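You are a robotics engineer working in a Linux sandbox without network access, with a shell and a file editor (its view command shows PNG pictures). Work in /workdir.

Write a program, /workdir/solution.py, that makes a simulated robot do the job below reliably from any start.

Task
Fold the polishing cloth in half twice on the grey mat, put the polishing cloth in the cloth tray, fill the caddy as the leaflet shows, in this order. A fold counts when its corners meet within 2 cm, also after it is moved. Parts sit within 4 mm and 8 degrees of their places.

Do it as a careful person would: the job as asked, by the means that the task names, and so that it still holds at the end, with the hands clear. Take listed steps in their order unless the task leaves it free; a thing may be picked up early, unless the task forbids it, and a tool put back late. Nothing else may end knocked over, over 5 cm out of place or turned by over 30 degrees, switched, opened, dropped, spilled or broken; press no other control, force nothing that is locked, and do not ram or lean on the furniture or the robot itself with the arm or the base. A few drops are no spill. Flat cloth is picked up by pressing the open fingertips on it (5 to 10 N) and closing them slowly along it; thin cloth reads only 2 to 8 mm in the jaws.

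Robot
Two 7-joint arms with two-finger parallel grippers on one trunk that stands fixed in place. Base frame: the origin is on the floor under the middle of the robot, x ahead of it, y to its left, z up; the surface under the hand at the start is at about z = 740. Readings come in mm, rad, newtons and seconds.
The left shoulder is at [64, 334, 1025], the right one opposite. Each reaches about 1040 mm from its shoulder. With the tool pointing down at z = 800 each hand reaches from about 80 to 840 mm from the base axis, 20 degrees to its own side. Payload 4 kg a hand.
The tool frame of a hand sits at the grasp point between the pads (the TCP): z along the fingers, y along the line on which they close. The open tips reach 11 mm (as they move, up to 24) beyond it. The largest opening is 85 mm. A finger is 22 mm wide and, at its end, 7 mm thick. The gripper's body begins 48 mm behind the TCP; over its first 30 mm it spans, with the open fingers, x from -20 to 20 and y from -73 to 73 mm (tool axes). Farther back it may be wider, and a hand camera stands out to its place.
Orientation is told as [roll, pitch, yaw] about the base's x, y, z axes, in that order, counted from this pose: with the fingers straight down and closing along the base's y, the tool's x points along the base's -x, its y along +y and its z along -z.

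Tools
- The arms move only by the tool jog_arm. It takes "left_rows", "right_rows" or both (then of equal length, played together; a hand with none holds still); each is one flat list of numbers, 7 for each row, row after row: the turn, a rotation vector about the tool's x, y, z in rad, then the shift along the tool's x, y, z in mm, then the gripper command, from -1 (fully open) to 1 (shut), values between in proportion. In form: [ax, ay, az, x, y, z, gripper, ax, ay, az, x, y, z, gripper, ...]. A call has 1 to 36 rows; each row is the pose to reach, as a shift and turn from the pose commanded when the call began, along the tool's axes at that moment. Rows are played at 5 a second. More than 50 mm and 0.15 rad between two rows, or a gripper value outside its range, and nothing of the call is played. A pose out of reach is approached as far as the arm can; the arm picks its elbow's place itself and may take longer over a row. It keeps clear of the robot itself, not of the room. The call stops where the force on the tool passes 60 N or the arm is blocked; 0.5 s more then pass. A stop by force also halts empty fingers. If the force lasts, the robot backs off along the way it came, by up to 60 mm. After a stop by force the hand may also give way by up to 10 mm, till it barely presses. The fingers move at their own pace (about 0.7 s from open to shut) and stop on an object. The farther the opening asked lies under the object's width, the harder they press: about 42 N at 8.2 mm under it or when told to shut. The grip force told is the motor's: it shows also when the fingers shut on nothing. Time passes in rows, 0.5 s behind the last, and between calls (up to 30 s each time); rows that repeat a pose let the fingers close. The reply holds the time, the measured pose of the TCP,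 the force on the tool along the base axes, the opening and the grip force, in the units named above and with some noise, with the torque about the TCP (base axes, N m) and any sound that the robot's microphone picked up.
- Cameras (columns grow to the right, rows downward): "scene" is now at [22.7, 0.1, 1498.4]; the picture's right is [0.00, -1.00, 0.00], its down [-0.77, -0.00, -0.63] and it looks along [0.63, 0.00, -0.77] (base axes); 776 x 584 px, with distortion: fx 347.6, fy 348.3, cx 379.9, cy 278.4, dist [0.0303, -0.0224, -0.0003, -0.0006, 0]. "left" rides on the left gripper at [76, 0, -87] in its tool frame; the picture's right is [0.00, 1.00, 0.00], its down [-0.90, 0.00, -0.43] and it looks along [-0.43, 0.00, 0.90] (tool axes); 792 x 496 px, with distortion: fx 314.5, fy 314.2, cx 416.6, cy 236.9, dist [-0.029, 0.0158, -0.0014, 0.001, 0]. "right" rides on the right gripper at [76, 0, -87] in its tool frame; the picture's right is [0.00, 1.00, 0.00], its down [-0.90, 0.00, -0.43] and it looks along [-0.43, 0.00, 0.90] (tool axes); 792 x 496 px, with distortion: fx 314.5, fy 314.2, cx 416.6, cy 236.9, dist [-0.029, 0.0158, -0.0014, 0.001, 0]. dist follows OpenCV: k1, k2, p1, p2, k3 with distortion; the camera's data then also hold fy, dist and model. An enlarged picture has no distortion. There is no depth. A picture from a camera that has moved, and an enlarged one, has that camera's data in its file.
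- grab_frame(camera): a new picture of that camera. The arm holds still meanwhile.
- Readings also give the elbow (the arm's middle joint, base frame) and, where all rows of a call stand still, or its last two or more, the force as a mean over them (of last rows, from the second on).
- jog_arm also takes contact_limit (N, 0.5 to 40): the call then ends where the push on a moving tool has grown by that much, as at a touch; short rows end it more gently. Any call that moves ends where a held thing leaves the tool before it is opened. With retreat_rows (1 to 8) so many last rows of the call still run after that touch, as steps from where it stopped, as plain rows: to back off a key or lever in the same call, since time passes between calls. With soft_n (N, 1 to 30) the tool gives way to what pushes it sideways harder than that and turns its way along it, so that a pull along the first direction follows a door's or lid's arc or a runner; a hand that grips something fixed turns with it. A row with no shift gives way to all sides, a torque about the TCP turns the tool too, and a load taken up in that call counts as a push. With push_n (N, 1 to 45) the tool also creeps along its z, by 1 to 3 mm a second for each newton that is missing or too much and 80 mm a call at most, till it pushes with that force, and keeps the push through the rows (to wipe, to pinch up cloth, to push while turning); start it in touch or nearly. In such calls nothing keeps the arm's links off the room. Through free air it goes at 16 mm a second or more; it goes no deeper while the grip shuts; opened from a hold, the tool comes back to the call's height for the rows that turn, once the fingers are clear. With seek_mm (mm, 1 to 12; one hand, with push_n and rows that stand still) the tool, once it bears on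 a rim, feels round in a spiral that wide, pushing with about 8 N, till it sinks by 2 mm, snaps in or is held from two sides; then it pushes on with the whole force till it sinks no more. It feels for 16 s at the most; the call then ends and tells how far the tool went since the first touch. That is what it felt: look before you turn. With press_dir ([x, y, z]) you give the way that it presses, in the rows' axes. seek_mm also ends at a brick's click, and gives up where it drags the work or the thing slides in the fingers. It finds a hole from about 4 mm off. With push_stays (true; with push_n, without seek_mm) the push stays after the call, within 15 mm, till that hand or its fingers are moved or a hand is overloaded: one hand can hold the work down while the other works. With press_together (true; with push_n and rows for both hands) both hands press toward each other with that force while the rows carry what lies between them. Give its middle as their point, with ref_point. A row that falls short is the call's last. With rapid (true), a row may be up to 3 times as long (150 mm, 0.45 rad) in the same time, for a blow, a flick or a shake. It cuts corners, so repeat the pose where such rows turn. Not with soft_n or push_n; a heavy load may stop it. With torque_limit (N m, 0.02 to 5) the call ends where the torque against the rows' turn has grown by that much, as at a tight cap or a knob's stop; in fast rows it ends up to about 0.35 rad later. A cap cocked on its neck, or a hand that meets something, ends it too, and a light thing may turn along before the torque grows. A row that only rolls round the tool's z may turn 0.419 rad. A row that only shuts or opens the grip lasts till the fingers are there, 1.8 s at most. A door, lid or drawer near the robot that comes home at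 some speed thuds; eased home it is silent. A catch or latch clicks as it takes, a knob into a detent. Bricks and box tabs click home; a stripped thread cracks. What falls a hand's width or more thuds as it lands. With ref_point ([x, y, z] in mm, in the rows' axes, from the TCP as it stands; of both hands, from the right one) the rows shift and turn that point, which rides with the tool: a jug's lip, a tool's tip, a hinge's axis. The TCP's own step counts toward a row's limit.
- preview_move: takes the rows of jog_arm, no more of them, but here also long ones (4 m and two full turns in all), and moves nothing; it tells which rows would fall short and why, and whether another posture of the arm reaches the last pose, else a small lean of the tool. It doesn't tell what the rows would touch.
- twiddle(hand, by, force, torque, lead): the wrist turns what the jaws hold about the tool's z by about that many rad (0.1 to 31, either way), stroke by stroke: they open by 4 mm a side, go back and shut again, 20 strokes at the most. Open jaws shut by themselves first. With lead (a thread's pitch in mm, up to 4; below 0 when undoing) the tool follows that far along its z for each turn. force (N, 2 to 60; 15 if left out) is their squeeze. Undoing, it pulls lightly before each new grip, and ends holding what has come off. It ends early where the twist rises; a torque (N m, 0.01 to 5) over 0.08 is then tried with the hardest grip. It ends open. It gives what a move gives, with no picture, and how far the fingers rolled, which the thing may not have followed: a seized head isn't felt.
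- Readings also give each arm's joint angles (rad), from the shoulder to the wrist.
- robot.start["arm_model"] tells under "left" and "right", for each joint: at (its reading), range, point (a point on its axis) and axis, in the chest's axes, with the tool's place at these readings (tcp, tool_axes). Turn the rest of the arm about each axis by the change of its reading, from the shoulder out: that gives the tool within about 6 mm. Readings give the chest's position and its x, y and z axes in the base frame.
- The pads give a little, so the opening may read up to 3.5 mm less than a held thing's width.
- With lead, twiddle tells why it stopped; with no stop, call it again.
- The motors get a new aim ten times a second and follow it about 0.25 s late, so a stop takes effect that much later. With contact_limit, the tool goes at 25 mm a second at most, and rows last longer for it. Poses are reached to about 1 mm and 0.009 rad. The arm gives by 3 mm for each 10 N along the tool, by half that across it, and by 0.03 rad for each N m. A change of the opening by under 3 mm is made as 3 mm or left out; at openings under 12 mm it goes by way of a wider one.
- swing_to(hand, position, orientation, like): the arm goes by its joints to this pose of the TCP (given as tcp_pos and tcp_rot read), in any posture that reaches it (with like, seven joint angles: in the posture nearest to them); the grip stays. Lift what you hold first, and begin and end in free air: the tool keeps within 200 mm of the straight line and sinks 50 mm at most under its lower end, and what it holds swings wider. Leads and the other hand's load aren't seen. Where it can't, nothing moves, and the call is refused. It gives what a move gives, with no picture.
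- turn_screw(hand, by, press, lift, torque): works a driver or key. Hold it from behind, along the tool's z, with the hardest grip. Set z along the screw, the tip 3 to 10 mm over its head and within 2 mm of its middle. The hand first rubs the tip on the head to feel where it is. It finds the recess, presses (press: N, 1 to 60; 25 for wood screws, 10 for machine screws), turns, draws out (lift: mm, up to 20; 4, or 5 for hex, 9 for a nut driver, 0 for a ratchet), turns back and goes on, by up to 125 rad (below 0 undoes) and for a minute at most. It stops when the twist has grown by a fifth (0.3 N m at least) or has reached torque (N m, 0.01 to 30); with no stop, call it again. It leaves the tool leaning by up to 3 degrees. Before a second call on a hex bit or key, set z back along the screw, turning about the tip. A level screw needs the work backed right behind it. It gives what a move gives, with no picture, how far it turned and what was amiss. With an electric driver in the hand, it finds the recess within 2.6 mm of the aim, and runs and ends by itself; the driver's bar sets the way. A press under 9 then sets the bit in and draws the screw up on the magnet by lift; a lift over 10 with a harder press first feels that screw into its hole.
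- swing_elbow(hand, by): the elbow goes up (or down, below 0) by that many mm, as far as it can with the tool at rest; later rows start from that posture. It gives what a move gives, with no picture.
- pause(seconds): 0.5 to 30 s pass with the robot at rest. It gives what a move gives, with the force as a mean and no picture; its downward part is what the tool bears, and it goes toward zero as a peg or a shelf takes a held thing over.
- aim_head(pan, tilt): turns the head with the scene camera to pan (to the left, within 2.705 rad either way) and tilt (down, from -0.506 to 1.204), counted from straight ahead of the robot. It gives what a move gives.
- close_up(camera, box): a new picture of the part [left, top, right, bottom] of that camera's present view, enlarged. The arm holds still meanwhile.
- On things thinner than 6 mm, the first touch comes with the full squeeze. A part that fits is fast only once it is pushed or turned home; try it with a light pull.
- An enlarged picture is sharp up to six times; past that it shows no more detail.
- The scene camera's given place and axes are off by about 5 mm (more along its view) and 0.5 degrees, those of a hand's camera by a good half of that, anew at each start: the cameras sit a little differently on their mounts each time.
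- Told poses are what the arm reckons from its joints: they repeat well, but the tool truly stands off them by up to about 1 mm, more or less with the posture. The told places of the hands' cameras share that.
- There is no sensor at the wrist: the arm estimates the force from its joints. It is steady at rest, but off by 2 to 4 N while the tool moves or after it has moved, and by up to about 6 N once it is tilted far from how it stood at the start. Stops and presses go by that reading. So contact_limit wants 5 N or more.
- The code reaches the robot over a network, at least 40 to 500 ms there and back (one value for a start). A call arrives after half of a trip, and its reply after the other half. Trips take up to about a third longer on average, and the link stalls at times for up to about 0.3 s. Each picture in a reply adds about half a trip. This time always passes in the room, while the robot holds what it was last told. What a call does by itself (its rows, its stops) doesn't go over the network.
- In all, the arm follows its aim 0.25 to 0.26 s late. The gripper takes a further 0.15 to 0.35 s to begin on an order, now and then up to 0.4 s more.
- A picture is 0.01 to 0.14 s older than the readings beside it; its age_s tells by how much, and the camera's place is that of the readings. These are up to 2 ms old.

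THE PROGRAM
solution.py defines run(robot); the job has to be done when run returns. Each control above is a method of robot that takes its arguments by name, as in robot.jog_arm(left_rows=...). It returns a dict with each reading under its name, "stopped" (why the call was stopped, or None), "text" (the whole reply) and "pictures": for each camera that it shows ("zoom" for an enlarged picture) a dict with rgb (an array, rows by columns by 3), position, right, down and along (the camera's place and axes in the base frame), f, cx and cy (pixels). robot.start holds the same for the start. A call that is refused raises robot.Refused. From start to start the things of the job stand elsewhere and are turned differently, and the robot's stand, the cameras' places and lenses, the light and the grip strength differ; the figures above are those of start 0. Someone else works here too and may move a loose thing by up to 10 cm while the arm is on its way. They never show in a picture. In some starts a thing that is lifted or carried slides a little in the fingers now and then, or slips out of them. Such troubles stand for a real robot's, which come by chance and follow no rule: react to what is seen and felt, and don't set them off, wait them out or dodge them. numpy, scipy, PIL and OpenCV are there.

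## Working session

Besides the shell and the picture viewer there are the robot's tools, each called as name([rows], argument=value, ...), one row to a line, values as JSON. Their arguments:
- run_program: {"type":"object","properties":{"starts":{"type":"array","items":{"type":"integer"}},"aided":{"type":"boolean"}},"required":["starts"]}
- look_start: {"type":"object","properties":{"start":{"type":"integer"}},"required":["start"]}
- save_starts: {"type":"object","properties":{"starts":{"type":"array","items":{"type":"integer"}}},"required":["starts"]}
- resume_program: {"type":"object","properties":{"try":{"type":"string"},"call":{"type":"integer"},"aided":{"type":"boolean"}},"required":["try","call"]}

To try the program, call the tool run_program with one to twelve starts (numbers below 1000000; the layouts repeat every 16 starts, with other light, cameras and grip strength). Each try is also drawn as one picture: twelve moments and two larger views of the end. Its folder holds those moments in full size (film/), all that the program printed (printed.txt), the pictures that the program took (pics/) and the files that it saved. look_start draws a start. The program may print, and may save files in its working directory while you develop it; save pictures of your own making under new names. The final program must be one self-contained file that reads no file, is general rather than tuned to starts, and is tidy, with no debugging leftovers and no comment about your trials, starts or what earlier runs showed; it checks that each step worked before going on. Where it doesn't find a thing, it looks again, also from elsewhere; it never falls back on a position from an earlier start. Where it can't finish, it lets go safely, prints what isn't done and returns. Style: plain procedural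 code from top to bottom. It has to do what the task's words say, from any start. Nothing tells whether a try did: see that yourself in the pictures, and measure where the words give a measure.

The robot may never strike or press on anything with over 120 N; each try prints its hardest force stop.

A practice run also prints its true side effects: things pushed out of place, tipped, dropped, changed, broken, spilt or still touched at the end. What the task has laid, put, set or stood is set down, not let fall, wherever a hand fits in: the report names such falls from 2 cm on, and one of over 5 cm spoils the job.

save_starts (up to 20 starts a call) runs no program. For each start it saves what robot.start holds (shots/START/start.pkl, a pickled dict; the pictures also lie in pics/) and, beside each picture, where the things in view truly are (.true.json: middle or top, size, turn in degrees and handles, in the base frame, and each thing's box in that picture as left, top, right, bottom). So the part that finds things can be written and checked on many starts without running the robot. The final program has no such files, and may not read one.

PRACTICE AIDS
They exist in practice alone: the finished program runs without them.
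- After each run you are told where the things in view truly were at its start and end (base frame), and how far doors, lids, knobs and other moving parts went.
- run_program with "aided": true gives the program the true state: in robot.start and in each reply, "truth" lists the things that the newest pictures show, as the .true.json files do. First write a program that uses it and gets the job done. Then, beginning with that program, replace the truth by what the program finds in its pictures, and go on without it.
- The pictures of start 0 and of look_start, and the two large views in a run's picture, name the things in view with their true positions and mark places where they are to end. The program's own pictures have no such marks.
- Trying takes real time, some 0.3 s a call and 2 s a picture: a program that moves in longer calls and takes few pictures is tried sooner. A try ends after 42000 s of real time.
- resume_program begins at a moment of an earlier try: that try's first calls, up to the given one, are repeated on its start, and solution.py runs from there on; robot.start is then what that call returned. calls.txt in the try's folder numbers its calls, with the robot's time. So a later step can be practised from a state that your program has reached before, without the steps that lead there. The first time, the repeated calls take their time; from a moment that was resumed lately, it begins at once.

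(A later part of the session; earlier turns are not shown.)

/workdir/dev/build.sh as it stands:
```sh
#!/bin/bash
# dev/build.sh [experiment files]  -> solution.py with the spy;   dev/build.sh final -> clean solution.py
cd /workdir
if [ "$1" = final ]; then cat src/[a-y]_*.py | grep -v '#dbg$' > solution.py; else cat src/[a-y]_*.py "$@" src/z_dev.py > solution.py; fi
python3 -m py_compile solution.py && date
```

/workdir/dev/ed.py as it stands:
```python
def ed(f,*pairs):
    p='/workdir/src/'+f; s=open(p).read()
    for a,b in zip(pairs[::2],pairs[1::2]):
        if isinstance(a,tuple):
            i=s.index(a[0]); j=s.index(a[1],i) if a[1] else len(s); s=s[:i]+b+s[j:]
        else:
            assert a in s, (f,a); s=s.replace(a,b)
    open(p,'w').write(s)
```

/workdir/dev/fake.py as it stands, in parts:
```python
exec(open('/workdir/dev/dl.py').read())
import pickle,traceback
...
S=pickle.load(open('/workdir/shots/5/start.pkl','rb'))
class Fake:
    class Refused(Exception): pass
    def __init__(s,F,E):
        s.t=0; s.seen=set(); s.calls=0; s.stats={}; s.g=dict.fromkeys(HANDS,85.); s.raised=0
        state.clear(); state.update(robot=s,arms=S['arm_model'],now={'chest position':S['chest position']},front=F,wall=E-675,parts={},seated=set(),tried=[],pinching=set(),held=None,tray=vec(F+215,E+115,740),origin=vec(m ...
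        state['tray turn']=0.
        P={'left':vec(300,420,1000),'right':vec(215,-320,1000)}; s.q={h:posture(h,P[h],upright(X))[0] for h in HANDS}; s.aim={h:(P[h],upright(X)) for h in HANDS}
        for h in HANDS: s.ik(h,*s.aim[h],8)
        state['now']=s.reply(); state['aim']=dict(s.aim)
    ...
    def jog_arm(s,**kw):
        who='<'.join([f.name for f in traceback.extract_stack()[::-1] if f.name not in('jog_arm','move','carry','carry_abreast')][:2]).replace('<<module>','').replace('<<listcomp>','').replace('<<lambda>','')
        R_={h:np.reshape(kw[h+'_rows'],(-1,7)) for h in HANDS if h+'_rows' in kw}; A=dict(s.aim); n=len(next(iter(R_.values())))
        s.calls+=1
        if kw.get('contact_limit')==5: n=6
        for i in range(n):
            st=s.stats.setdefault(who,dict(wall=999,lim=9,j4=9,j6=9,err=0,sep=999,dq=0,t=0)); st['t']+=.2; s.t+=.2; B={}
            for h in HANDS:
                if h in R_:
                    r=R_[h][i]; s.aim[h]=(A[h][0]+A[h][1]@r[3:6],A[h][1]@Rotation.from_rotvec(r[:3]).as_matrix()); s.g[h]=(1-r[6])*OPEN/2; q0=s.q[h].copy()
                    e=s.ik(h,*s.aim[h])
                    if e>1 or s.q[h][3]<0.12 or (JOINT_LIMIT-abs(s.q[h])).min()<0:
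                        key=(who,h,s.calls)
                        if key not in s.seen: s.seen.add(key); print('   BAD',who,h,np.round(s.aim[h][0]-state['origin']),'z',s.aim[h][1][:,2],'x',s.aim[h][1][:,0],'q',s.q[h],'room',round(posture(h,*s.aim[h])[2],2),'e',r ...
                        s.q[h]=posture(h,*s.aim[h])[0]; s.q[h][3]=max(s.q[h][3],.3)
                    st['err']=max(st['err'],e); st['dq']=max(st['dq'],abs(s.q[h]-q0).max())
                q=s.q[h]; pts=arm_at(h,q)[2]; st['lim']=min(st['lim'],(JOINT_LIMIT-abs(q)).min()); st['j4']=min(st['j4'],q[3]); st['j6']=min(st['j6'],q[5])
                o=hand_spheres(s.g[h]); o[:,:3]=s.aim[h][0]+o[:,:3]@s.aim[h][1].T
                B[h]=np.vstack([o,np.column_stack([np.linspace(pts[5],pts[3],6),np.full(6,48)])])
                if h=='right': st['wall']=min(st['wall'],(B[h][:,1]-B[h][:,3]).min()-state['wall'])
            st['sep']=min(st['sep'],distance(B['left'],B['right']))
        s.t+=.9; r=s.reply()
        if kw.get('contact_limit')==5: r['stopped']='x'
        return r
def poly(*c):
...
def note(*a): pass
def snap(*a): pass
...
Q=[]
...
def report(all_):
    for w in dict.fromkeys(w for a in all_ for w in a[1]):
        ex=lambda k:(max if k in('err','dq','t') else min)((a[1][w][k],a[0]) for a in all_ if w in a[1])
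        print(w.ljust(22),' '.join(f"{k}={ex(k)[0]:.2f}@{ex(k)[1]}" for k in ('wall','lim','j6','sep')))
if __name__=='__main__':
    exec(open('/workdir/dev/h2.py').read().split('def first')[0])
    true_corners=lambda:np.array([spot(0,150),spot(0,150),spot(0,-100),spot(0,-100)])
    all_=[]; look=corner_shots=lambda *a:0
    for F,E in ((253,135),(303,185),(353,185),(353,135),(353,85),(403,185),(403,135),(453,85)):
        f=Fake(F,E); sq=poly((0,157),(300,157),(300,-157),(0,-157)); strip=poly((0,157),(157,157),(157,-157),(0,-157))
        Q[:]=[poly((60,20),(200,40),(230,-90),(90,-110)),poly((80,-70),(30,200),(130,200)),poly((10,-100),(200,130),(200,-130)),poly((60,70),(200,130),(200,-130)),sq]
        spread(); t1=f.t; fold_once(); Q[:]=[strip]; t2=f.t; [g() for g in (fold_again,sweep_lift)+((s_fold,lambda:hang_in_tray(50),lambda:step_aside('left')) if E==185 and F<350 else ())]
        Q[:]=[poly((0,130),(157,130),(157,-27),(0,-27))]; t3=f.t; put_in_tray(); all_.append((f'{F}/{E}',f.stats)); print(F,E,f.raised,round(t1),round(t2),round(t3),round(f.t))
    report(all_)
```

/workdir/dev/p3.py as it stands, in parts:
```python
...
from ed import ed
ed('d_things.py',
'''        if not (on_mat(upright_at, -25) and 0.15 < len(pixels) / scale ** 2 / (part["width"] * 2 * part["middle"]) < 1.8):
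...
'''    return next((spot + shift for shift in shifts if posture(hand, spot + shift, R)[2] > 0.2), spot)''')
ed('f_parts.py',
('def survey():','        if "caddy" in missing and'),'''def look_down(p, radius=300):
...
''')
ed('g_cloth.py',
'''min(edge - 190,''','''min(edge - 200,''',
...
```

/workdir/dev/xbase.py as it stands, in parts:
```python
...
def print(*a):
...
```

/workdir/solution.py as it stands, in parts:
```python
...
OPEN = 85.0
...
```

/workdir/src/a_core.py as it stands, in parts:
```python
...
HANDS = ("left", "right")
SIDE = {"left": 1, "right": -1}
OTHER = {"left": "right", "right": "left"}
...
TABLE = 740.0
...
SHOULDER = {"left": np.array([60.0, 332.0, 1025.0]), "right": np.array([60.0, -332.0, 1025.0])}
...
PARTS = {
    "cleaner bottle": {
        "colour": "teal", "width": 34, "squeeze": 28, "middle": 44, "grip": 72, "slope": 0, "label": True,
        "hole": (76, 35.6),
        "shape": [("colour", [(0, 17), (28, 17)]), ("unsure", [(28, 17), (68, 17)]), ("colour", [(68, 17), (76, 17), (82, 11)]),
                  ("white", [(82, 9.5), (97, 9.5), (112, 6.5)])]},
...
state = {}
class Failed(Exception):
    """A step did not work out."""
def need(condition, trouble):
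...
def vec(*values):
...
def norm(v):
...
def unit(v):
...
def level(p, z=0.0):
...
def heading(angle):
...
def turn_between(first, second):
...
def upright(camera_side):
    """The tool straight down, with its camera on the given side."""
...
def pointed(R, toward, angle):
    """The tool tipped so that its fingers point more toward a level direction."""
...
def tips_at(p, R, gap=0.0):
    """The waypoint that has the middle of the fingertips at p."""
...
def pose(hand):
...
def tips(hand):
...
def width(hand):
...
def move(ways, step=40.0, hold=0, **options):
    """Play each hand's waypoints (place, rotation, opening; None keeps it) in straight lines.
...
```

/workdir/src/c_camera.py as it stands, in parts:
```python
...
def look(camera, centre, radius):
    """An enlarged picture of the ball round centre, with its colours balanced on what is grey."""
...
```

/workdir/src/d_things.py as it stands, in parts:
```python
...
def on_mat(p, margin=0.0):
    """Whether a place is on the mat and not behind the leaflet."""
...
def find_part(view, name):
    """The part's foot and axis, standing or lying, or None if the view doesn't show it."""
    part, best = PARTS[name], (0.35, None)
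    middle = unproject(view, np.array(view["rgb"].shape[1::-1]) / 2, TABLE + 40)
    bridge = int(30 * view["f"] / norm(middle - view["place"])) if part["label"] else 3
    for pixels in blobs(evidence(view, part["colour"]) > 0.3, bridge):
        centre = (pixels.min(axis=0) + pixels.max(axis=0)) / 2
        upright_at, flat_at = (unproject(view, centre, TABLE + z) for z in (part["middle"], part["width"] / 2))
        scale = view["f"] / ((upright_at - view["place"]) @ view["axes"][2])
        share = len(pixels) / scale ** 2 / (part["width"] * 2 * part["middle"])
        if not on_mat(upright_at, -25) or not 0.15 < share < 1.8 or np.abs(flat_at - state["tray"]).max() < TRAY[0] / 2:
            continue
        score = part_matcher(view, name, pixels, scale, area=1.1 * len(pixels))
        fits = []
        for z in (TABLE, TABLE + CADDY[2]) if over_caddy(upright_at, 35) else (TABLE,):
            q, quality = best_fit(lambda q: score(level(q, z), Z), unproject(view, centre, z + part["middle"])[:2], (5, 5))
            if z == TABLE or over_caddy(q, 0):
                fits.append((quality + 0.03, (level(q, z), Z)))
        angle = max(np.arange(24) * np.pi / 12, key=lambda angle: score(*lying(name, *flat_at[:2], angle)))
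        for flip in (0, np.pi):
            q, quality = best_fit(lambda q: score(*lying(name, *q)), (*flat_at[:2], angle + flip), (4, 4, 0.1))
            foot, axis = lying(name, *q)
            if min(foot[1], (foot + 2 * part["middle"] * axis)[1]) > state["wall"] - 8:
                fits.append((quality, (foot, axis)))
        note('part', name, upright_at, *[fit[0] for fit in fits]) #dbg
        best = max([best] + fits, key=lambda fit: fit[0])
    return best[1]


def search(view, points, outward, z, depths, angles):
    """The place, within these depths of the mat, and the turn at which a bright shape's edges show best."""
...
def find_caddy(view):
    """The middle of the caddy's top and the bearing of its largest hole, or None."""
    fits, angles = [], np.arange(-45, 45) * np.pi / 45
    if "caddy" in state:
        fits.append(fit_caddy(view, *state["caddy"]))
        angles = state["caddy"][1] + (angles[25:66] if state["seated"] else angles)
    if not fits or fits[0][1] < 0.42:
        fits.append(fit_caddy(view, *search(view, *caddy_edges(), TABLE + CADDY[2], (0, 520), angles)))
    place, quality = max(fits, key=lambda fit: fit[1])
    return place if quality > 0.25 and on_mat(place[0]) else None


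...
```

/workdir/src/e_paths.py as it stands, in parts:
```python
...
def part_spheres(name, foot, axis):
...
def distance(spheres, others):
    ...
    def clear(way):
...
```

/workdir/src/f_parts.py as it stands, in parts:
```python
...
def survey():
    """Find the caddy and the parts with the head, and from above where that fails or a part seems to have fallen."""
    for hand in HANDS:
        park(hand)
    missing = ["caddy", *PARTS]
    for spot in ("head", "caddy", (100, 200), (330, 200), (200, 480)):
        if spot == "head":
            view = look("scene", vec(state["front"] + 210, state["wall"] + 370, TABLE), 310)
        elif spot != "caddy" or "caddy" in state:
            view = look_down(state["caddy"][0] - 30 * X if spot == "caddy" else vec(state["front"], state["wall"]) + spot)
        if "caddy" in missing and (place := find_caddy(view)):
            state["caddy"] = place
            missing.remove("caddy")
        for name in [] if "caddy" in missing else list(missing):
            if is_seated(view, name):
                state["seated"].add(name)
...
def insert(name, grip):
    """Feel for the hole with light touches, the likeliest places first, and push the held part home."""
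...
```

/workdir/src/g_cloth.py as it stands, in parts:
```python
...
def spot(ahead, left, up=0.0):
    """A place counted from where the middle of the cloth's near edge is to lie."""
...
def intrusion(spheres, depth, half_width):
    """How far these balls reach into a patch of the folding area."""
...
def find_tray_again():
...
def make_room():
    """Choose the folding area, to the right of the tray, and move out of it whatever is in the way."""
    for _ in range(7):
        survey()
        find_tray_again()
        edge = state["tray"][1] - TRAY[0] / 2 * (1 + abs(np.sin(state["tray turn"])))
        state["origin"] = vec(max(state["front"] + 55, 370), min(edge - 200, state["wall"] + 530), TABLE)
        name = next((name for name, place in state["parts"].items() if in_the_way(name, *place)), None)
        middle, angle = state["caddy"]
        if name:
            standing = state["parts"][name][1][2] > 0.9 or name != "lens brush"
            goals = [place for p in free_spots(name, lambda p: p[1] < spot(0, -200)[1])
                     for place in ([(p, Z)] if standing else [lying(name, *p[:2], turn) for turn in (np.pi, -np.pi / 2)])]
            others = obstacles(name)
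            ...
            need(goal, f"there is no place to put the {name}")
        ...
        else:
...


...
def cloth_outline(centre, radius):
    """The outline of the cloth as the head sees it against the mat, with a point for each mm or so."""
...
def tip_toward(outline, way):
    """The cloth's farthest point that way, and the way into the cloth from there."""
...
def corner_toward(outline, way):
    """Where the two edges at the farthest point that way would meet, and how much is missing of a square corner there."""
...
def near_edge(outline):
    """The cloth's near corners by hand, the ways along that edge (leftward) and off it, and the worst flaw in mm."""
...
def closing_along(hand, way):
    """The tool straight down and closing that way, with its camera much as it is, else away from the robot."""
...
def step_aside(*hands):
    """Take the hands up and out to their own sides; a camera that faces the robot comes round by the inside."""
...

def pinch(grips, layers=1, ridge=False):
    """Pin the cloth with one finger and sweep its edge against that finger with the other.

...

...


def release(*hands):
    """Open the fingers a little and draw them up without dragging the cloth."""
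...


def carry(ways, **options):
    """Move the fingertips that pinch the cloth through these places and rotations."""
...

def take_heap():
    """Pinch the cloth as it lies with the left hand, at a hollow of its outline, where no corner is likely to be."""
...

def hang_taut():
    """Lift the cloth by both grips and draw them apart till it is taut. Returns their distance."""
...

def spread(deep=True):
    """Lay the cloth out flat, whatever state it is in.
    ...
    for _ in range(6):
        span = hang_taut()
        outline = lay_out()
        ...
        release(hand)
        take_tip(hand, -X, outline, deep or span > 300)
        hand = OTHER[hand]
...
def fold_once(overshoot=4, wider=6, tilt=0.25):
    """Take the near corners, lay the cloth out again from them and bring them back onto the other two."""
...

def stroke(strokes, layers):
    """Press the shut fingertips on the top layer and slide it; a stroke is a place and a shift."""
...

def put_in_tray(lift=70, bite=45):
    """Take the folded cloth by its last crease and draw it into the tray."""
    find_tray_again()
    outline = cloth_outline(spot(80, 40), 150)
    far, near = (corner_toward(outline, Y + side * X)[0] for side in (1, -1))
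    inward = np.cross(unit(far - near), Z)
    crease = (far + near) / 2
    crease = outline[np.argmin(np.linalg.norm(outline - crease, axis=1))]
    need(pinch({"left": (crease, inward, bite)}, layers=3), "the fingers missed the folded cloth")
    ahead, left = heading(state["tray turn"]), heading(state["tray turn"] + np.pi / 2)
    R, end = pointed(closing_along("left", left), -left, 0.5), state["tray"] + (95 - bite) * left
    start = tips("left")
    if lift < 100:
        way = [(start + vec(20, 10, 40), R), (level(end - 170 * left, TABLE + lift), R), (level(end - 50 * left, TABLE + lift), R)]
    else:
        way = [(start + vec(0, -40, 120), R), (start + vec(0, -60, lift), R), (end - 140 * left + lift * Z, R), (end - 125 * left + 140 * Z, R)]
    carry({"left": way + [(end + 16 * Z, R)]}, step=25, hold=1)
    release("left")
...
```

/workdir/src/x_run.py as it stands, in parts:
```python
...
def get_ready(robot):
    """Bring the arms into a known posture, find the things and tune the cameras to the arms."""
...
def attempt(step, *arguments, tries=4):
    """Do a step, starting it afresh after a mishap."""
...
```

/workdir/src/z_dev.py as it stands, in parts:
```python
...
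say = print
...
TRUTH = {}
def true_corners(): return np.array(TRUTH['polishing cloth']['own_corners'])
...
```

```bash
cd /workdir; cat > dev/p4.py <<'EOF'
import sys; sys.path.insert(0,'/workdir/dev')
from ed import ed
ed('f_parts.py','''vec(state["front"] + 210, state["wall"] + 370, TABLE), 310)''','''vec(state["front"] + 200, state["wall"] + 310, TABLE), 330)''')
ed('d_things.py','''        centre = (pixels.min(axis=0) + pixels.max(axis=0)) / 2
''','''        if pixels.min() < 1 or np.any(pixels + 2 > view["rgb"].shape[1::-1]):
            continue
        centre = (pixels.min(axis=0) + pixels.max(axis=0)) / 2
''',
'''    return place if quality > 0.25 and on_mat(place[0]) else None''',
'''    return place if quality > 0.25 and on_mat(place[0]) and norm(place[0] - state.get("caddy", place)[0]) < 160 else None''')
ed('g_cloth.py',
('def pinch(grips','def release'),'''def sweep(grips, layers, tilt, ridge):
    """Pin the cloth with one finger and sweep its edge against that finger with the other, which is tilted down a little."""
    press = 2 + 0.8 * (layers > 1)
    above, down, shut = {}, {}, {}
    for hand, (edge, inward, bite) in grips.items():
        R, gap = closing_along(hand, inward), 46 if ridge else bite + 10 + 2 * layers
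        stretch = level(edge + bite * inward - SHOULDER[hand])
        lean = np.clip((norm(stretch) - 705) / 250, 0.15 * (OTHER[hand] in state["pinching"] and R[0, 0] > 0.95), 0.2)
        R = pointed(pointed(R, inward, tilt), R[:, 0], lean * np.sign(stretch @ R[:, 0]))

        def at(opening, height=0):
            reach = bite - (gap if ridge else opening) / 2
            return tips_at(level(edge + reach * inward, TABLE + height - press + 10 * lean + (opening / 2 + 7) * tilt), R, opening)
        above[hand], down[hand] = [at(gap, 100)] * bool(norm(tips(hand) - edge) > 60) + [at(gap, 26)], at(gap)
        shut[hand] = [at(opening) for opening in np.linspace(gap, 0, 7)[1:]]
    need(move(above, step=48), "a hand was stopped on its way to the cloth")
    move(down, step=6, hold=1, contact_limit=22)
    need(all(tips(hand)[2] < TABLE + 14 for hand in grips), "a finger met something on its way to the cloth")
    note('F', *[state['now'][hand + '_wrist_force'][2] for hand in grips]) #dbg
    move(shut, hold=2)
    note('W', layers, *[width(hand) for hand in grips]) #dbg
    state["pinching"] |= set(grips)


def pinch(grips, layers=1, ridge=False):
    """Take hold of the cloth; a grip is a point of its edge, the way into it and how far in to pin it.

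    A hand that shuts on nothing tries again with more tilt. Returns whether all hold.
    """
    tilt = 0 if ridge else 0.012 if layers == 1 else 0.02 * layers
    for more in (0, 0.02, 0.035):
        sweep(grips, layers, tilt + more, ridge)
        grips = {hand: (edge, inward, bite + 3) for hand, (edge, inward, bite) in grips.items() if width(hand) < 0.9}
        if not grips:
            return True
        move({hand: (state["aim"][hand][0] + 20 * Z,) for hand in grips})
    return False


''',
('def take_heap','def hang_taut'),'''def take_near_side(inset=48):
    """Pinch the cloth as it lies: its nearest tip with the right hand, its edge near the leftmost tip with the left."""
    step_aside(*HANDS)
    outline = cloth_outline(spot(150, 40), 400)
    near, inward = tip_toward(outline, -X - 0.5 * Y)
    left = tip_toward(outline, Y)[0]
    along = unit(left - near)
    back = np.cross(along, Z)
    side = outline[np.abs((left - outline) @ along - inset) < 2]
    need(pinch({"right": (near, inward, 33)}), "the fingers can't get hold of the cloth")
    carry({"right": [(tips("right") + 8 * Z, pointed(state["aim"]["right"][1], along, 0.35))]})
    need(pinch({"left": (side[np.argmin(side @ back)], back, 38)}), "the fingers can't get hold of the cloth")


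def take_tip(hand, outline, top_only):
    """Pinch the cloth's nearest tip, or only the upper layer a little way in from it."""
    tip, inward = tip_toward(outline, -X)
    note('tip', hand, tip - state['origin'], inward, top_only) #dbg
    need(pinch({hand: (tip, inward, 70 if top_only else 33)}, ridge=top_only), "the fingers can't get hold of the cloth")


''',
('def spread(','        span = hang_taut()'),'''def spread(inset=48, rounds=6):
    """Lay the cloth out flat, whatever state it is in.

    Whichever way a cloth hangs, its lowest point is a corner. So each hand in turn takes the lowest point,
    till they hold one edge.
    """
    take_near_side(inset)
    hand = "right"
    for _ in range(rounds):
''',
'''take_tip(hand, -X, outline, deep or span > 300)''','''take_tip(hand, outline, span > 335)''',
('def stroke(','def put_in_tray'),'''def smooth(strokes, layers):
    """Run the shut fingertips low over the top layer to its rim and press the rim flat; a stroke is a place on the rim and the way in."""
    def way(*stops):
        return {hand: [tips_at(level(place + inside * inward, TABLE + 2 * layers + up), closing_along(hand, inward)) for inside, up in stops]
                for hand, (place, inward) in strokes.items()}

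    need(move(way((62, 70), (62, 4)), step=48), "a hand was stopped on its way to the cloth")
    move(way((7, 4), (7, -3.5)), step=12, hold=2)
    note('F', *[state['now'][hand + '_wrist_force'][2] for hand in strokes]) #dbg
    move(way((7, 15), (7, 70)))


def fold_again(near=40, far=16, tilt=0.6, bite=44, wipe=True, overshoot=3):
    """Take the left end of the doubled cloth with both hands and turn it over onto the right end, like a page."""
    outline = cloth_outline(spot(80, 0), 200)
    corners, along, back, _ = near_edge(outline)

    def rim(end, ahead):
        points = outline[np.abs((outline - corners[end]) @ back - ahead) < 6]
        return corners[end] + ahead * back + SIDE[end] * np.max(SIDE[end] * (points - corners[end]) @ along) * along

    depth = np.max(((outline - corners["left"]) @ back)[(corners["left"] - outline) @ along < 60]) - 7
    note('depth', depth) #dbg
    need(130 < depth < 180, "the first fold is not in half")
    places = {"left": depth - far, "right": near} if far else {"right": near}
    for hand, ahead in places.items():
        need(pinch({hand: (rim("left", ahead), -along, bite)}, layers=2), "the fingers missed the cloth")
        if hand == "left":
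            carry({hand: [(tips(hand) + 14 * Z, pointed(upright(back), -along, 0.75))]})
    ways, ends = {}, {}
    for hand, ahead in places.items():
        start, end = level(tips(hand), TABLE), rim("right", ahead - 2) + (bite - 2 - overshoot) * along
        stretch = level(end - SHOULDER[hand])
        last = pointed(upright(back), stretch, max(norm(stretch) - 680, 0) / 310)
        if hand == "right":
            last = pointed(pointed(upright(back), back, 0.2 * bool(far)), along, tilt)
        first = state["aim"][hand][1]
        ways[hand] = [(start + share * (end - start) + up * Z, Rotation.from_rotvec(turn_between(first, last) * share).as_matrix() @ first)
                      for share, up in ((0.1, 42), (0.3, 95), (0.5, 117), (0.7, 95), (0.88, 48), (1, 17))]
        ends[hand] = end
    carry(ways, step=30, hold=1)
    snap('laid2', spot(80, -80), 150) #dbg
    move({hand: (state["aim"][hand][0] + 3 * Z, None, 26) for hand in places}, hold=1)
    state["pinching"].clear()
    away = {hand: -42 * along + 3 * Z if wipe else -35 * state["aim"][hand][1][:, 2] - 10 * along for hand in places}
    move({hand: [(state["aim"][hand][0] + away[hand],), (state["aim"][hand][0] + away[hand] + 60 * Z,)] for hand in places}, step=15)
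    step_aside(*HANDS)
    return corners["right"], along, back, depth


''',
('def put_in_tray',None),'''def put_in_tray(lift=70, bite=45):
    """Take the folded cloth by its last crease and draw it into the tray."""
    find_tray_again()
    outline = cloth_outline(spot(80, -70), 150)
    far, near = (corner_toward(outline, Y + side * X)[0] for side in (1, -1))
    inward = np.cross(unit(far - near), Z)
    crease = (far + near) / 2 - 5 * X
    crease = outline[np.argmin(np.linalg.norm(outline - crease, axis=1))]
    need(pinch({"left": (crease, inward, bite)}, layers=3), "the fingers missed the folded cloth")
    left = heading(state["tray turn"] + np.pi / 2)
    R, end = pointed(closing_along("left", left), -left, 0.5), state["tray"] + (86 - bite) * left
    way = [tips("left") + vec(20, 10, 30), end - 190 * left + lift * Z, end - 60 * left + lift * Z, end + 20 * Z]
    carry({"left": [(p, R) for p in way]}, step=25, hold=1)
    release("left")
    move({"left": (spot(-20, 480, 200), upright(X))})
    cloth_outline(state["tray"], 150)
''')
EOF
python3 dev/p4.py
cat > dev/h3.py <<'EOF'


def corner_shots(tag, hands=HANDS):
    k = true_corners()
    look('scene', level(k.mean(0), 745) + 60 * X + 70 * Y * (np.ptp(k[:, 1]) < 100), 115 + np.ptp(k[:, 1]) / 4)
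    k = true_corners()
    for h in hands:
        c = k[np.argmax(k @ (SIDE[h] * Y - X))]
        if norm(level(pose(h)[0] - c)) < 330: look(h, c + 20 * X, 60)
    k = true_corners(); note('K', tag, k - state['origin'], TRUTH['polishing cloth']['top_z'] - 740, round(cdist(k, k).max()))
    return k
def pairs(k):
    out = {}
    for h in HANDS:
        a, b = np.argsort(-SIDE[h] * k[:, 1])[:2]
        out[h] = (k[a], k[b]) if a in state['tops'] else (k[b], k[a])
    return out
TOPS = [None]
_lay_out = lay_out
def lay_out():
    o = _lay_out(); TOPS[0] = true_corners(); return o
V2 = [(45, 16, .6, 44, 1), (20, 16, .6, 44, 1), (70, 0, .7, 44, 0), (45, 16, .85, 44, 0), (32, 16, .6, 44, 0), (32, 16, .85, 44, 1),
      (45, 16, .6, 37, 1), (62, 0, .7, 44, 1), (20, 16, .85, 44, 0), (45, 16, .6, 44, 0), (32, 16, .4, 44, 1), (45, 16, .85, 44, 1)]
def first(v):
    make_room(); note('origin', state['origin'], state['front'])
    spread((42, 55)[v % 2], 4); state['near'] = fold_once(4, 6, .25)
    state['tops'] = list(np.argsort(-TOPS[0][:, 2] - TOPS[0][:, 0])[:2])
def mend(v):
    k = corner_shots('fold1'); P = pairs(k); corners = state['near']
    along = unit(corners['left'] - corners['right']); back = np.cross(along, Z); d = {h: unit(back - SIDE[h] * along) for h in HANDS}
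    note('E1', *[P[h][0] - P[h][1] for h in HANDS])
    if max(norm(a - b) for a, b in P.values()) > 55: raise Failed('bad fold 1')
    smooth({h: (corners[h], d[h]) for h in HANDS}, 2); step_aside(*HANDS)
    k = corner_shots('ironed'); P = pairs(k); note('E1', *[P[h][0] - P[h][1] for h in HANDS])
def second(v):
    near, far, tilt, bite, wipe = V2[v]; note('V', *V2[v])
    if tilt > .6 and any(intrusion(part_spheres(n, *p), 170, 325) > 0 for n, p in state['parts'].items() if p[1][2] > .9): tilt = .6; note('V lowered')
    c, along, back, depth = fold_again(near, far, tilt, bite, wipe)
    k = corner_shots('fold2', ['right'])
    need(cdist(k, k).max() < 90, 'bad fold 2')
    smooth({'right': (c + 10 * back, along)}, 4); smooth({'right': (c + (depth - 25) * back, along)}, 5); step_aside('right')
    corner_shots('ironed2', ['right'])
def third(v):
    put_in_tray((55, 85)[v // 2 % 2], (38, 50)[v // 4 % 2])
    move({'left': (state['tray'] + vec(-130, -60, 190), upright(X), 30)}); k = true_corners(); look('left', k.mean(0) + 20 * X, 60)
    move({"left": (spot(-20, 480, 200), upright(X))}); corner_shots('tray', [])
def experiment(robot):
    st = int(re.search(r'start(\d+)', os.getcwd()).group(1)); v = st // 16 - 40
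    get_ready(robot)
    if v >= 12:
        attempt(make_room); attempt(return_caddy)
        for name in PARTS:
            try: attempt(fill_hole, name, tries=3)
            except Failed as e: say('gave up', name, e)
        survey(); return
    try:
        attempt(first, v, tries=1); attempt(mend, v, tries=1); attempt(second, v, tries=1); attempt(third, v, tries=1)
    except Failed as e: say('gave up cloth', e)
EOF
python3 - <<'EOF'
s=open('/workdir/dev/fake.py').read()
i=s.index("if __name__")
s=s[:i]+'''if __name__=='__main__':
    all_=[]; look=lambda *a:0
    for F,E in ((253,135),(303,185),(353,185),(353,135),(353,85),(403,185),(403,135),(453,85)):
        f=Fake(F,E); state['origin'][1]=E-200; sq=poly((0,157),(300,157),(300,-157),(0,-157)); strip=poly((0,157),(164,157),(164,-157),(0,-157))
        d=F+55-state['origin'][0]
        Q[:]=[poly((45+d,-45),(60+d,20),(160+d,110),(270+d,-20),(230+d,-80)),poly((10,-100),(200,130),(200,-130)),poly((60,70),(200,130),(200,-130)),sq]
        spread(); t1=f.t; fold_once(); Q[:]=[strip]; smooth({h:(spot(0,157*SIDE[h]),unit(X-SIDE[h]*Y)) for h in HANDS},2); step_aside(*HANDS); t2=f.t
        for v in eval(sys.argv[1]): c,al,ba,de=fold_again(*v)
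        smooth({'right':(c+10*X,Y)},4); smooth({'right':(c+132*X,Y)},4); step_aside('right')
        Q[:]=[poly((0,3),(164,3),(164,-157),(0,-157))]; t3=f.t; put_in_tray(); all_.append((f'{F}/{E}',f.stats)); print(F,E,f.raised,round(t1),round(t2),round(t3),round(f.t))
    report(all_)
'''
open('/workdir/dev/fake.py','w').write(s)
EOF
dev/build.sh dev/h3.py && python3 dev/fake.py "[(45,16,.6,44,1),(45,16,.85,44,0)]"
```

```text
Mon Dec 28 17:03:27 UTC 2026
253 135 2 81 120 191 209
303 185 2 81 120 191 209
353 185 2 81 120 191 210
353 135 2 81 120 191 210
353 85 2 81 120 191 210
403 185 3 81 120 192 211
403 135 2 81 120 191 210
453 85 2 81 120 191 210
step_aside<take_near_side wall=96.35@303/185 lim=0.26@253/135 j6=0.89@303/185 sep=481.00@253/135
sweep<pinch            wall=73.32@303/185 lim=0.16@253/135 j6=-0.19@253/135 sep=-3.52@453/85
take_near_side<spread  wall=208.24@353/185 lim=0.16@253/135 j6=-0.19@253/135 sep=246.61@303/185
hang_taut<spread       wall=93.33@303/185 lim=0.25@253/135 j6=0.03@253/135 sep=62.61@453/85
lay_out<spread         wall=99.18@353/185 lim=0.45@303/185 j6=0.66@253/135 sep=117.16@453/85
spread                 wall=73.32@303/185 lim=0.94@303/185 j6=0.56@253/135 sep=118.43@453/85
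release<spread         wall=73.32@303/185 lim=0.90@403/135 j6=0.56@253/135 sep=122.16@453/85
step_aside<fold_once   wall=103.72@303/185 lim=0.32@253/135 j6=0.49@303/185 sep=242.12@453/85
fold_once              wall=101.34@353/185 lim=0.26@253/135 j6=0.23@253/135 sep=197.43@253/135
lay_out<fold_once      wall=100.11@303/185 lim=0.46@303/185 j6=0.76@253/135 sep=256.74@453/85
release<fold_once      wall=129.22@253/135 lim=0.26@253/135 j6=0.24@253/135 sep=234.24@453/85
smooth                 wall=112.48@303/185 lim=0.31@253/135 j6=0.32@253/135 sep=130.32@403/185
step_aside             wall=100.44@303/185 lim=0.37@253/135 j6=0.58@253/135 sep=208.10@403/135
fold_again             wall=21.48@303/185 lim=0.13@303/185 j6=-0.02@303/185 sep=10.54@403/185
step_aside<fold_again  wall=27.93@453/85 lim=0.16@303/185 j6=0.64@303/185 sep=10.54@403/185
put_in_tray            wall=115.50@453/85 lim=0.45@253/135 j6=0.33@303/185 sep=199.89@453/85
release<put_in_tray    wall=115.50@453/85 lim=0.48@303/185 j6=0.60@253/135 sep=597.37@253/135
```

```bash
cd /workdir; python3 - <<'EOF'
s=open('/workdir/dev/fake.py').read()
s=s.replace("""who='<'.join([f.name for f in traceback.extract_stack()[::-1] if f.name not in('jog_arm','move','carry','carry_abreast')][:2])""","""who='<'.join([f.name+(str(f.lineno) if f.name in FINE else '') for f in traceback.extract_stack()[::-1] if f.name not in('jog_arm','move','carry','carry_abreast','pinch')][:2])""")
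s=s.replace("class Fake:","FINE=('fold_again','take_near_side')\nclass Fake:")
s=s.replace("""        print(w.ljust(22)""","""        if ex('wall')[0]<70 or ex('lim')[0]<.2 or ex('j6')[0]<.2 or ex('sep')[0]<60: print(w.ljust(22)""")
open('/workdir/dev/fake.py','w').write(s)
EOF
python3 dev/fake.py "[(45,16,.6,44,1)]" | tail -n +9;  python3 dev/fake.py "[(45,16,.85,44,0)]" | grep fold_again; cat src/[a-y]_*.py | grep -n "" | sed -n '/def fold_again/,/def put_in_tray/p' | grep -E "move|carry|pinch|step_aside" | cut -c1-100
```

```text
take_near_side1182<spread wall=208.24@353/185 lim=0.16@253/135 j6=-0.19@253/135 sep=246.61@303/185
sweep<take_near_side1183 wall=208.24@353/185 lim=0.16@253/135 j6=-0.19@253/135 sep=56.27@453/85
hang_taut<spread       wall=93.33@303/185 lim=0.25@253/135 j6=0.03@253/135 sep=62.61@453/85
sweep<fold_again1295   wall=100.44@303/185 lim=0.47@253/135 j6=0.34@253/135 sep=-3.52@453/85
fold_again1309         wall=45.77@253/135 lim=0.14@303/185 j6=-0.02@303/185 sep=11.91@353/185
fold_again1311         wall=85.68@403/185 lim=0.14@303/185 j6=0.48@403/185 sep=10.54@403/185
fold_again1314         wall=64.12@403/185 lim=0.13@303/185 j6=0.50@403/185 sep=10.54@403/185
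step_aside<fold_again1315 wall=82.57@403/185 lim=0.16@303/185 j6=0.64@303/185 sep=10.54@403/185
sweep<fold_again1295   wall=100.44@303/185 lim=0.47@253/135 j6=0.34@253/135 sep=-3.52@453/85
fold_again1309         wall=45.94@303/185 lim=0.15@303/185 j6=0.12@303/185 sep=12.76@303/185
fold_again1311         wall=46.18@303/185 lim=0.16@303/185 j6=0.71@453/85 sep=25.52@303/185
fold_again1314         wall=21.48@303/185 lim=0.15@303/185 j6=0.72@453/85 sep=33.95@303/185
step_aside<fold_again1315 wall=27.93@453/85 lim=0.16@303/185 j6=0.76@303/185 sep=51.54@303/185
1295:        need(pinch({hand: (rim("left", ahead), -along, bite)}, layers=2), "the fingers missed t
1297:            carry({hand: [(tips(hand) + 14 * Z, pointed(upright(back), -along, 0.75))]})
1309:    carry(ways, step=30, hold=1)
1311:    move({hand: (state["aim"][hand][0] + 3 * Z, None, 26) for hand in places}, hold=1)
1312:    state["pinching"].clear()
1314:    move({hand: [(state["aim"][hand][0] + away[hand],), (state["aim"][hand][0] + away[hand] + 6
1315:    step_aside(*HANDS)
```

```bash
cd /workdir; python3 - <<'EOF'
s=open('/workdir/dev/fake.py').read()
s=s.replace("""st['sep']=min(st['sep'],distance(B['left'],B['right']))""","""D=cdist(B['left'][:,:3],B['right'][:,:3])-B['left'][:,3:]-B['right'][:,3]; Wr=[15,16,17]+list(range(20,26))
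            if D.min()<st['sep']: st['at']=(*np.unravel_index(D.argmin(),D.shape),i,n)
            st['sep']=min(st['sep'],D.min()); st['wr']=min(st.get('wr',999),D[np.ix_(Wr,Wr)].min())""")
s=s.replace("""for k in ('wall','lim','j6','sep')))""","""for k in ('wall','lim','j6','wr','sep')),[int(x) for x in dict(all_)[ex('sep')[1]][w]['at']])""")
open('/workdir/dev/fake.py','w').write(s)
EOF
python3 dev/fake.py "[(45,16,.6,44,1)]" | tail -n +9; grep -n "leaflet" -A1 /dev/null; grep -h "^bounds" runs/016_start*/out.txt | cut -c1-90
```

```text
take_near_side1182<spread wall=208.24@353/185 lim=0.16@253/135 j6=-0.19@253/135 wr=267.72@303/185 sep=246.61@303/185 [8, 16, 0, 3]
sweep<take_near_side1183 wall=208.24@353/185 lim=0.16@253/135 j6=-0.19@253/135 wr=76.23@453/85 sep=56.27@453/85 [14, 9, 5, 8]
hang_taut<spread       wall=93.33@303/185 lim=0.25@253/135 j6=0.03@253/135 wr=79.73@453/85 sep=62.61@453/85 [14, 9, 0, 14]
sweep<fold_again1295   wall=100.44@303/185 lim=0.47@253/135 j6=0.34@253/135 wr=62.86@453/85 sep=-3.52@453/85 [8, 18, 4, 6]
fold_again1309         wall=45.77@253/135 lim=0.14@303/185 j6=-0.02@303/185 wr=75.84@403/185 sep=11.91@353/185 [8, 18, 0, 11]
fold_again1311         wall=85.68@403/185 lim=0.14@303/185 j6=0.48@403/185 wr=75.84@403/185 sep=10.54@403/185 [8, 18, 0, 2]
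fold_again1314         wall=64.12@403/185 lim=0.13@303/185 j6=0.50@403/185 wr=75.84@403/185 sep=10.54@403/185 [8, 18, 0, 7]
step_aside<fold_again1315 wall=82.57@403/185 lim=0.16@303/185 j6=0.64@303/185 wr=75.84@403/185 sep=10.54@403/185 [8, 18, 0, 13]
bounds 389.65 -500.87 [807,69,740] [828,-351,740]
bounds 447.80 -583.82 [864,66,740] [872,-354,740]
bounds 299.37 -479.13 [806,188,740] [672,-210,740]
bounds 246.45 -546.40 [686,-88,740] [695,-508,740]
bounds 398.67 -497.60 [803,100,740] [818,-319,740]
bounds 350.08 -585.29 [800,87,740] [740,-329,740]
bounds 354.97 -485.54 [846,52,740] [760,-359,740]
bounds 304.19 -472.69 [771,117,740] [742,-302,740]
bounds 397.70 -526.88 [883,119,740] [872,-301,740]
bounds 346.58 -539.49 [815,-34,740] [830,-453,740]
bounds 296.38 -492.01 [787,102,740] [702,-310,740]
bounds 300.47 -481.00 [736,137,740] [745,-283,740]
```

```bash
cd /workdir; cat > dev/p5.py <<'EOF'
import sys; sys.path.insert(0,'/workdir/dev')
from ed import ed
ed('g_cloth.py',
'''pointed(state["aim"]["right"][1], along, 0.35))]})''','''pointed(state["aim"]["right"][1], Y - 0.5 * X, 0.3))]})''',
'''vec(max(state["front"] + 55, 370),''','''vec(np.clip(395, state["front"] + 55, state["front"] + 120),''',
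'''pointed(upright(back), -along, 0.75))]})''','''pointed(pointed(upright(back), -back, 0.2), -along, 0.85))]})''',
('    ways, ends = {}, {}','        first = state'),'''    ends = {hand: rim("right", ahead - 2) + (bite - 2 - overshoot) * along for hand, ahead in places.items()}
    short = np.clip((norm(level(ends.get("left", spot(0, 0)) - SHOULDER["left"])) - 690) / 290, -0.2, 0.5)
    lasts = {"left": pointed(upright(back), back - along * (short > 0), short),
             "right": pointed(pointed(upright(back), back, min(0.2 + short, 0.3) * bool(far)), along, tilt)}
    ways = {}
    for hand, end in ends.items():
        start, last = level(tips(hand), TABLE), lasts[hand]
''',
'''        ends[hand] = end
''','',
'''    move({hand: [(state["aim"][hand][0] + away[hand],), (state["aim"][hand][0] + away[hand] + 60 * Z,)] for hand in places}, step=15)
''','''    move({hand: [(state["aim"][hand][0] + away[hand],), (state["aim"][hand][0] + away[hand] + 60 * Z + 30 * SIDE[hand] * Y,)] for hand in places}, step=15)
''')
EOF
python3 dev/p5.py; sed -i "s/origin=vec(max(F+55,370),E-190,740)/origin=vec(np.clip(395,F+55,F+120),E-200,740)/" dev/fake.py; python3 dev/fake.py "[(45,16,.6,44,1)]" | tail -n +9;python3 dev/fake.py "[(32,16,.85,44,0)]" | grep fold_again; python3 dev/fake.py "[(70,0,.7,44,0)]" | grep -E "fold_again|BAD"
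```

```text
sweep<take_near_side1183 wall=201.35@303/185 lim=0.49@253/135 j6=0.44@253/135 wr=42.17@453/85 sep=42.17@453/85 [15, 15, 5, 8]
hang_taut<spread       wall=96.68@353/185 lim=0.49@453/85 j6=0.49@253/135 wr=59.63@453/85 sep=57.20@453/85 [14, 9, 0, 14]
sweep<fold_again1295   wall=107.55@303/185 lim=0.48@253/135 j6=0.56@353/85 wr=101.34@453/85 sep=13.42@453/85 [8, 18, 4, 6]
fold_again1308         wall=46.46@353/185 lim=0.17@253/135 j6=0.00@353/135 wr=78.77@253/135 sep=9.57@303/185 [8, 18, 3, 5]
fold_again1310         wall=68.64@303/185 lim=0.17@253/135 j6=0.45@303/185 wr=78.77@253/135 sep=5.23@303/185 [8, 18, 0, 2]
fold_again1313         wall=48.25@303/185 lim=0.18@253/135 j6=0.47@303/185 wr=78.77@253/135 sep=5.23@303/185 [8, 18, 0, 8]
step_aside<fold_again1314 wall=49.99@303/185 lim=0.25@253/135 j6=0.66@403/185 wr=120.12@253/135 sep=54.13@303/185 [8, 18, 0, 12]
sweep<fold_again1295   wall=107.55@303/185 lim=0.47@253/135 j6=0.54@353/85 wr=112.18@453/85 sep=24.21@453/85 [8, 18, 4, 6]
fold_again1308         wall=44.21@453/85 lim=0.14@253/135 j6=0.13@353/135 wr=117.15@253/135 sep=32.51@303/185 [8, 18, 0, 2]
fold_again1310         wall=52.07@253/135 lim=0.19@253/135 j6=0.72@453/85 wr=117.15@253/135 sep=27.43@303/185 [8, 18, 0, 2]
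fold_again1313         wall=-5.88@303/185 lim=0.19@253/135 j6=0.73@453/85 wr=125.67@253/135 sep=35.76@303/185 [8, 18, 0, 8]
step_aside<fold_again1314 wall=-5.88@303/185 lim=0.25@253/135 j6=0.80@453/85 wr=187.68@253/135 sep=104.92@453/85 [6, 1, 0, 11]
sweep<fold_again1295   wall=119.99@303/185 lim=0.50@253/135 j6=0.79@353/85 wr=58.45@253/135 sep=39.34@253/135 [12, 20, 11, 12]
fold_again1308         wall=49.67@303/185 lim=0.45@253/135 j6=0.47@303/185 wr=109.94@253/135 sep=91.95@253/135 [12, 20, 0, 9]
fold_again1310         wall=61.79@353/185 lim=0.47@253/135 j6=0.68@303/185 wr=478.84@403/185 sep=390.90@403/185 [8, 9, 0, 2]
fold_again1313         wall=31.71@453/85 lim=0.47@253/135 j6=0.71@303/185 wr=486.20@403/185 sep=398.30@403/185 [8, 9, 0, 8]
step_aside<fold_again1314 wall=31.71@453/85 lim=0.49@253/135 j6=0.89@303/185 wr=482.66@353/85 sep=425.50@403/185 [8, 7, 0, 7]
```

```bash
cd /workdir; cat > dev/p5.py <<'EOF'
import sys; sys.path.insert(0,'/workdir/dev')
from ed import ed
ed('g_cloth.py',
('    short = np.clip((norm(level(ends','    ways = {}\n    for hand, end in'),'''    short = (norm(level(ends.get("left", spot(0, 0)) - SHOULDER["left"])) - 690) / 290
    lasts = {"left": pointed(pointed(upright(back), back, np.clip(short / 2, -0.15, 0.2)), -along, max(short + 0.1, 0.85 - tilt)),
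             "right": pointed(pointed(upright(back), back, (0.15 + np.clip(short / 2, 0, 0.15)) * bool(far)), along, tilt)}
''',
''' + 60 * Z + 30 * SIDE[hand] * Y,)]''',''' + 60 * Z + 40 * Y * (hand == "left"),)]''')
EOF
python3 dev/p5.py; sed -i 's/, \.85, /, .75, /g' dev/h3.py;  python3 dev/fake.py "[(45,16,.6,44,1)]" | tail -n +9;python3 dev/fake.py "[(45,16,.75,44,0)]" | grep fold_again; python3 dev/fake.py "[(32,16,.4,44,1)]" | grep -E "fold_again|BAD"
```

```text
sweep<take_near_side1183 wall=201.35@303/185 lim=0.49@253/135 j6=0.44@253/135 wr=42.17@453/85 sep=42.17@453/85 [15, 15, 5, 8]
hang_taut<spread       wall=96.68@353/185 lim=0.49@453/85 j6=0.49@253/135 wr=59.63@453/85 sep=57.20@453/85 [14, 9, 0, 14]
sweep<fold_again1295   wall=107.55@303/185 lim=0.48@253/135 j6=0.56@353/85 wr=101.34@453/85 sep=13.42@453/85 [8, 18, 4, 6]
fold_again1308         wall=46.46@353/185 lim=0.21@253/135 j6=0.10@353/85 wr=102.32@403/185 sep=26.18@253/135 [8, 18, 3, 5]
fold_again1310         wall=76.64@303/185 lim=0.21@253/135 j6=0.46@303/185 wr=102.32@403/185 sep=20.48@253/135 [8, 18, 0, 2]
fold_again1313         wall=51.91@303/185 lim=0.22@253/135 j6=0.48@303/185 wr=102.32@403/185 sep=20.48@253/135 [8, 18, 0, 8]
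step_aside<fold_again1314 wall=73.16@303/185 lim=0.26@253/135 j6=0.62@303/185 wr=134.16@403/185 sep=56.11@253/135 [8, 18, 0, 12]
sweep<fold_again1295   wall=107.55@303/185 lim=0.48@253/135 j6=0.56@353/85 wr=101.34@453/85 sep=13.42@453/85 [8, 18, 4, 6]
fold_again1308         wall=44.92@253/135 lim=0.21@253/135 j6=0.17@253/135 wr=103.70@253/135 sep=26.18@253/135 [8, 18, 4, 6]
fold_again1310         wall=55.80@353/185 lim=0.23@253/135 j6=0.57@453/85 wr=103.70@253/135 sep=20.48@253/135 [8, 18, 0, 2]
fold_again1313         wall=44.92@353/185 lim=0.24@253/135 j6=0.58@453/85 wr=112.29@253/135 sep=28.97@253/135 [8, 18, 0, 8]
step_aside<fold_again1314 wall=50.88@353/185 lim=0.26@253/135 j6=0.64@453/85 wr=161.60@253/135 sep=83.96@253/135 [8, 18, 0, 11]
sweep<fold_again1295   wall=107.55@303/185 lim=0.47@253/135 j6=0.54@353/85 wr=112.18@453/85 sep=24.21@453/85 [8, 18, 4, 6]
fold_again1308         wall=52.48@353/185 lim=0.18@253/135 j6=-0.06@353/85 wr=109.73@353/85 sep=33.00@253/135 [8, 18, 13, 15]
fold_again1310         wall=52.25@353/185 lim=0.19@253/135 j6=-0.05@353/85 wr=109.73@353/85 sep=27.80@253/135 [8, 18, 0, 2]
fold_again1313         wall=46.87@403/135 lim=0.17@253/135 j6=0.04@403/135 wr=109.73@353/85 sep=27.80@253/135 [8, 18, 0, 8]
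step_aside<fold_again1314 wall=76.47@453/85 lim=0.21@253/135 j6=0.33@453/85 wr=140.82@353/85 sep=59.49@253/135 [8, 18, 0, 12]
```

```bash
cd /workdir; python3 - <<'EOF'
s=open('/workdir/dev/h3.py').read()
s=s.replace("(32, 16, .4, 44, 1)","(32, 16, .6, 44, 1)")
s=s.replace("attempt(make_room); attempt(return_caddy)\n","attempt(make_room); bundle_away(); attempt(return_caddy)\n")
s=s.replace("def experiment(","""def bundle_away():
    c = cloth_outline(spot(150, 40), 400).mean(0); R = pointed(upright(X), X, 0.15); T = state['tray']
    move({'left': [tips_at(c + 170 * Z, R, OPEN), tips_at(c + 60 * Z, R, OPEN)]}); move({'left': tips_at(c + 4 * Z, R, OPEN)}, step=10, contact_limit=10)
    move({'left': (None, None, 0)}, hold=4)
    move({'left': [tips_at(c + 260 * Z, R), tips_at(T + 260 * Z, R), tips_at(T + 45 * Z, R)]}); move({'left': (None, None, OPEN)}, hold=4); move({'left': tips_at(T + 220 * Z, R, OPEN)})
def experiment(""")
open('/workdir/dev/h3.py','w').write(s)
EOF
dev/build.sh dev/h3.py; python3 -m pyflakes solution.py 2>/dev/null | head
```

```text
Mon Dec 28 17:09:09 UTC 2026
```

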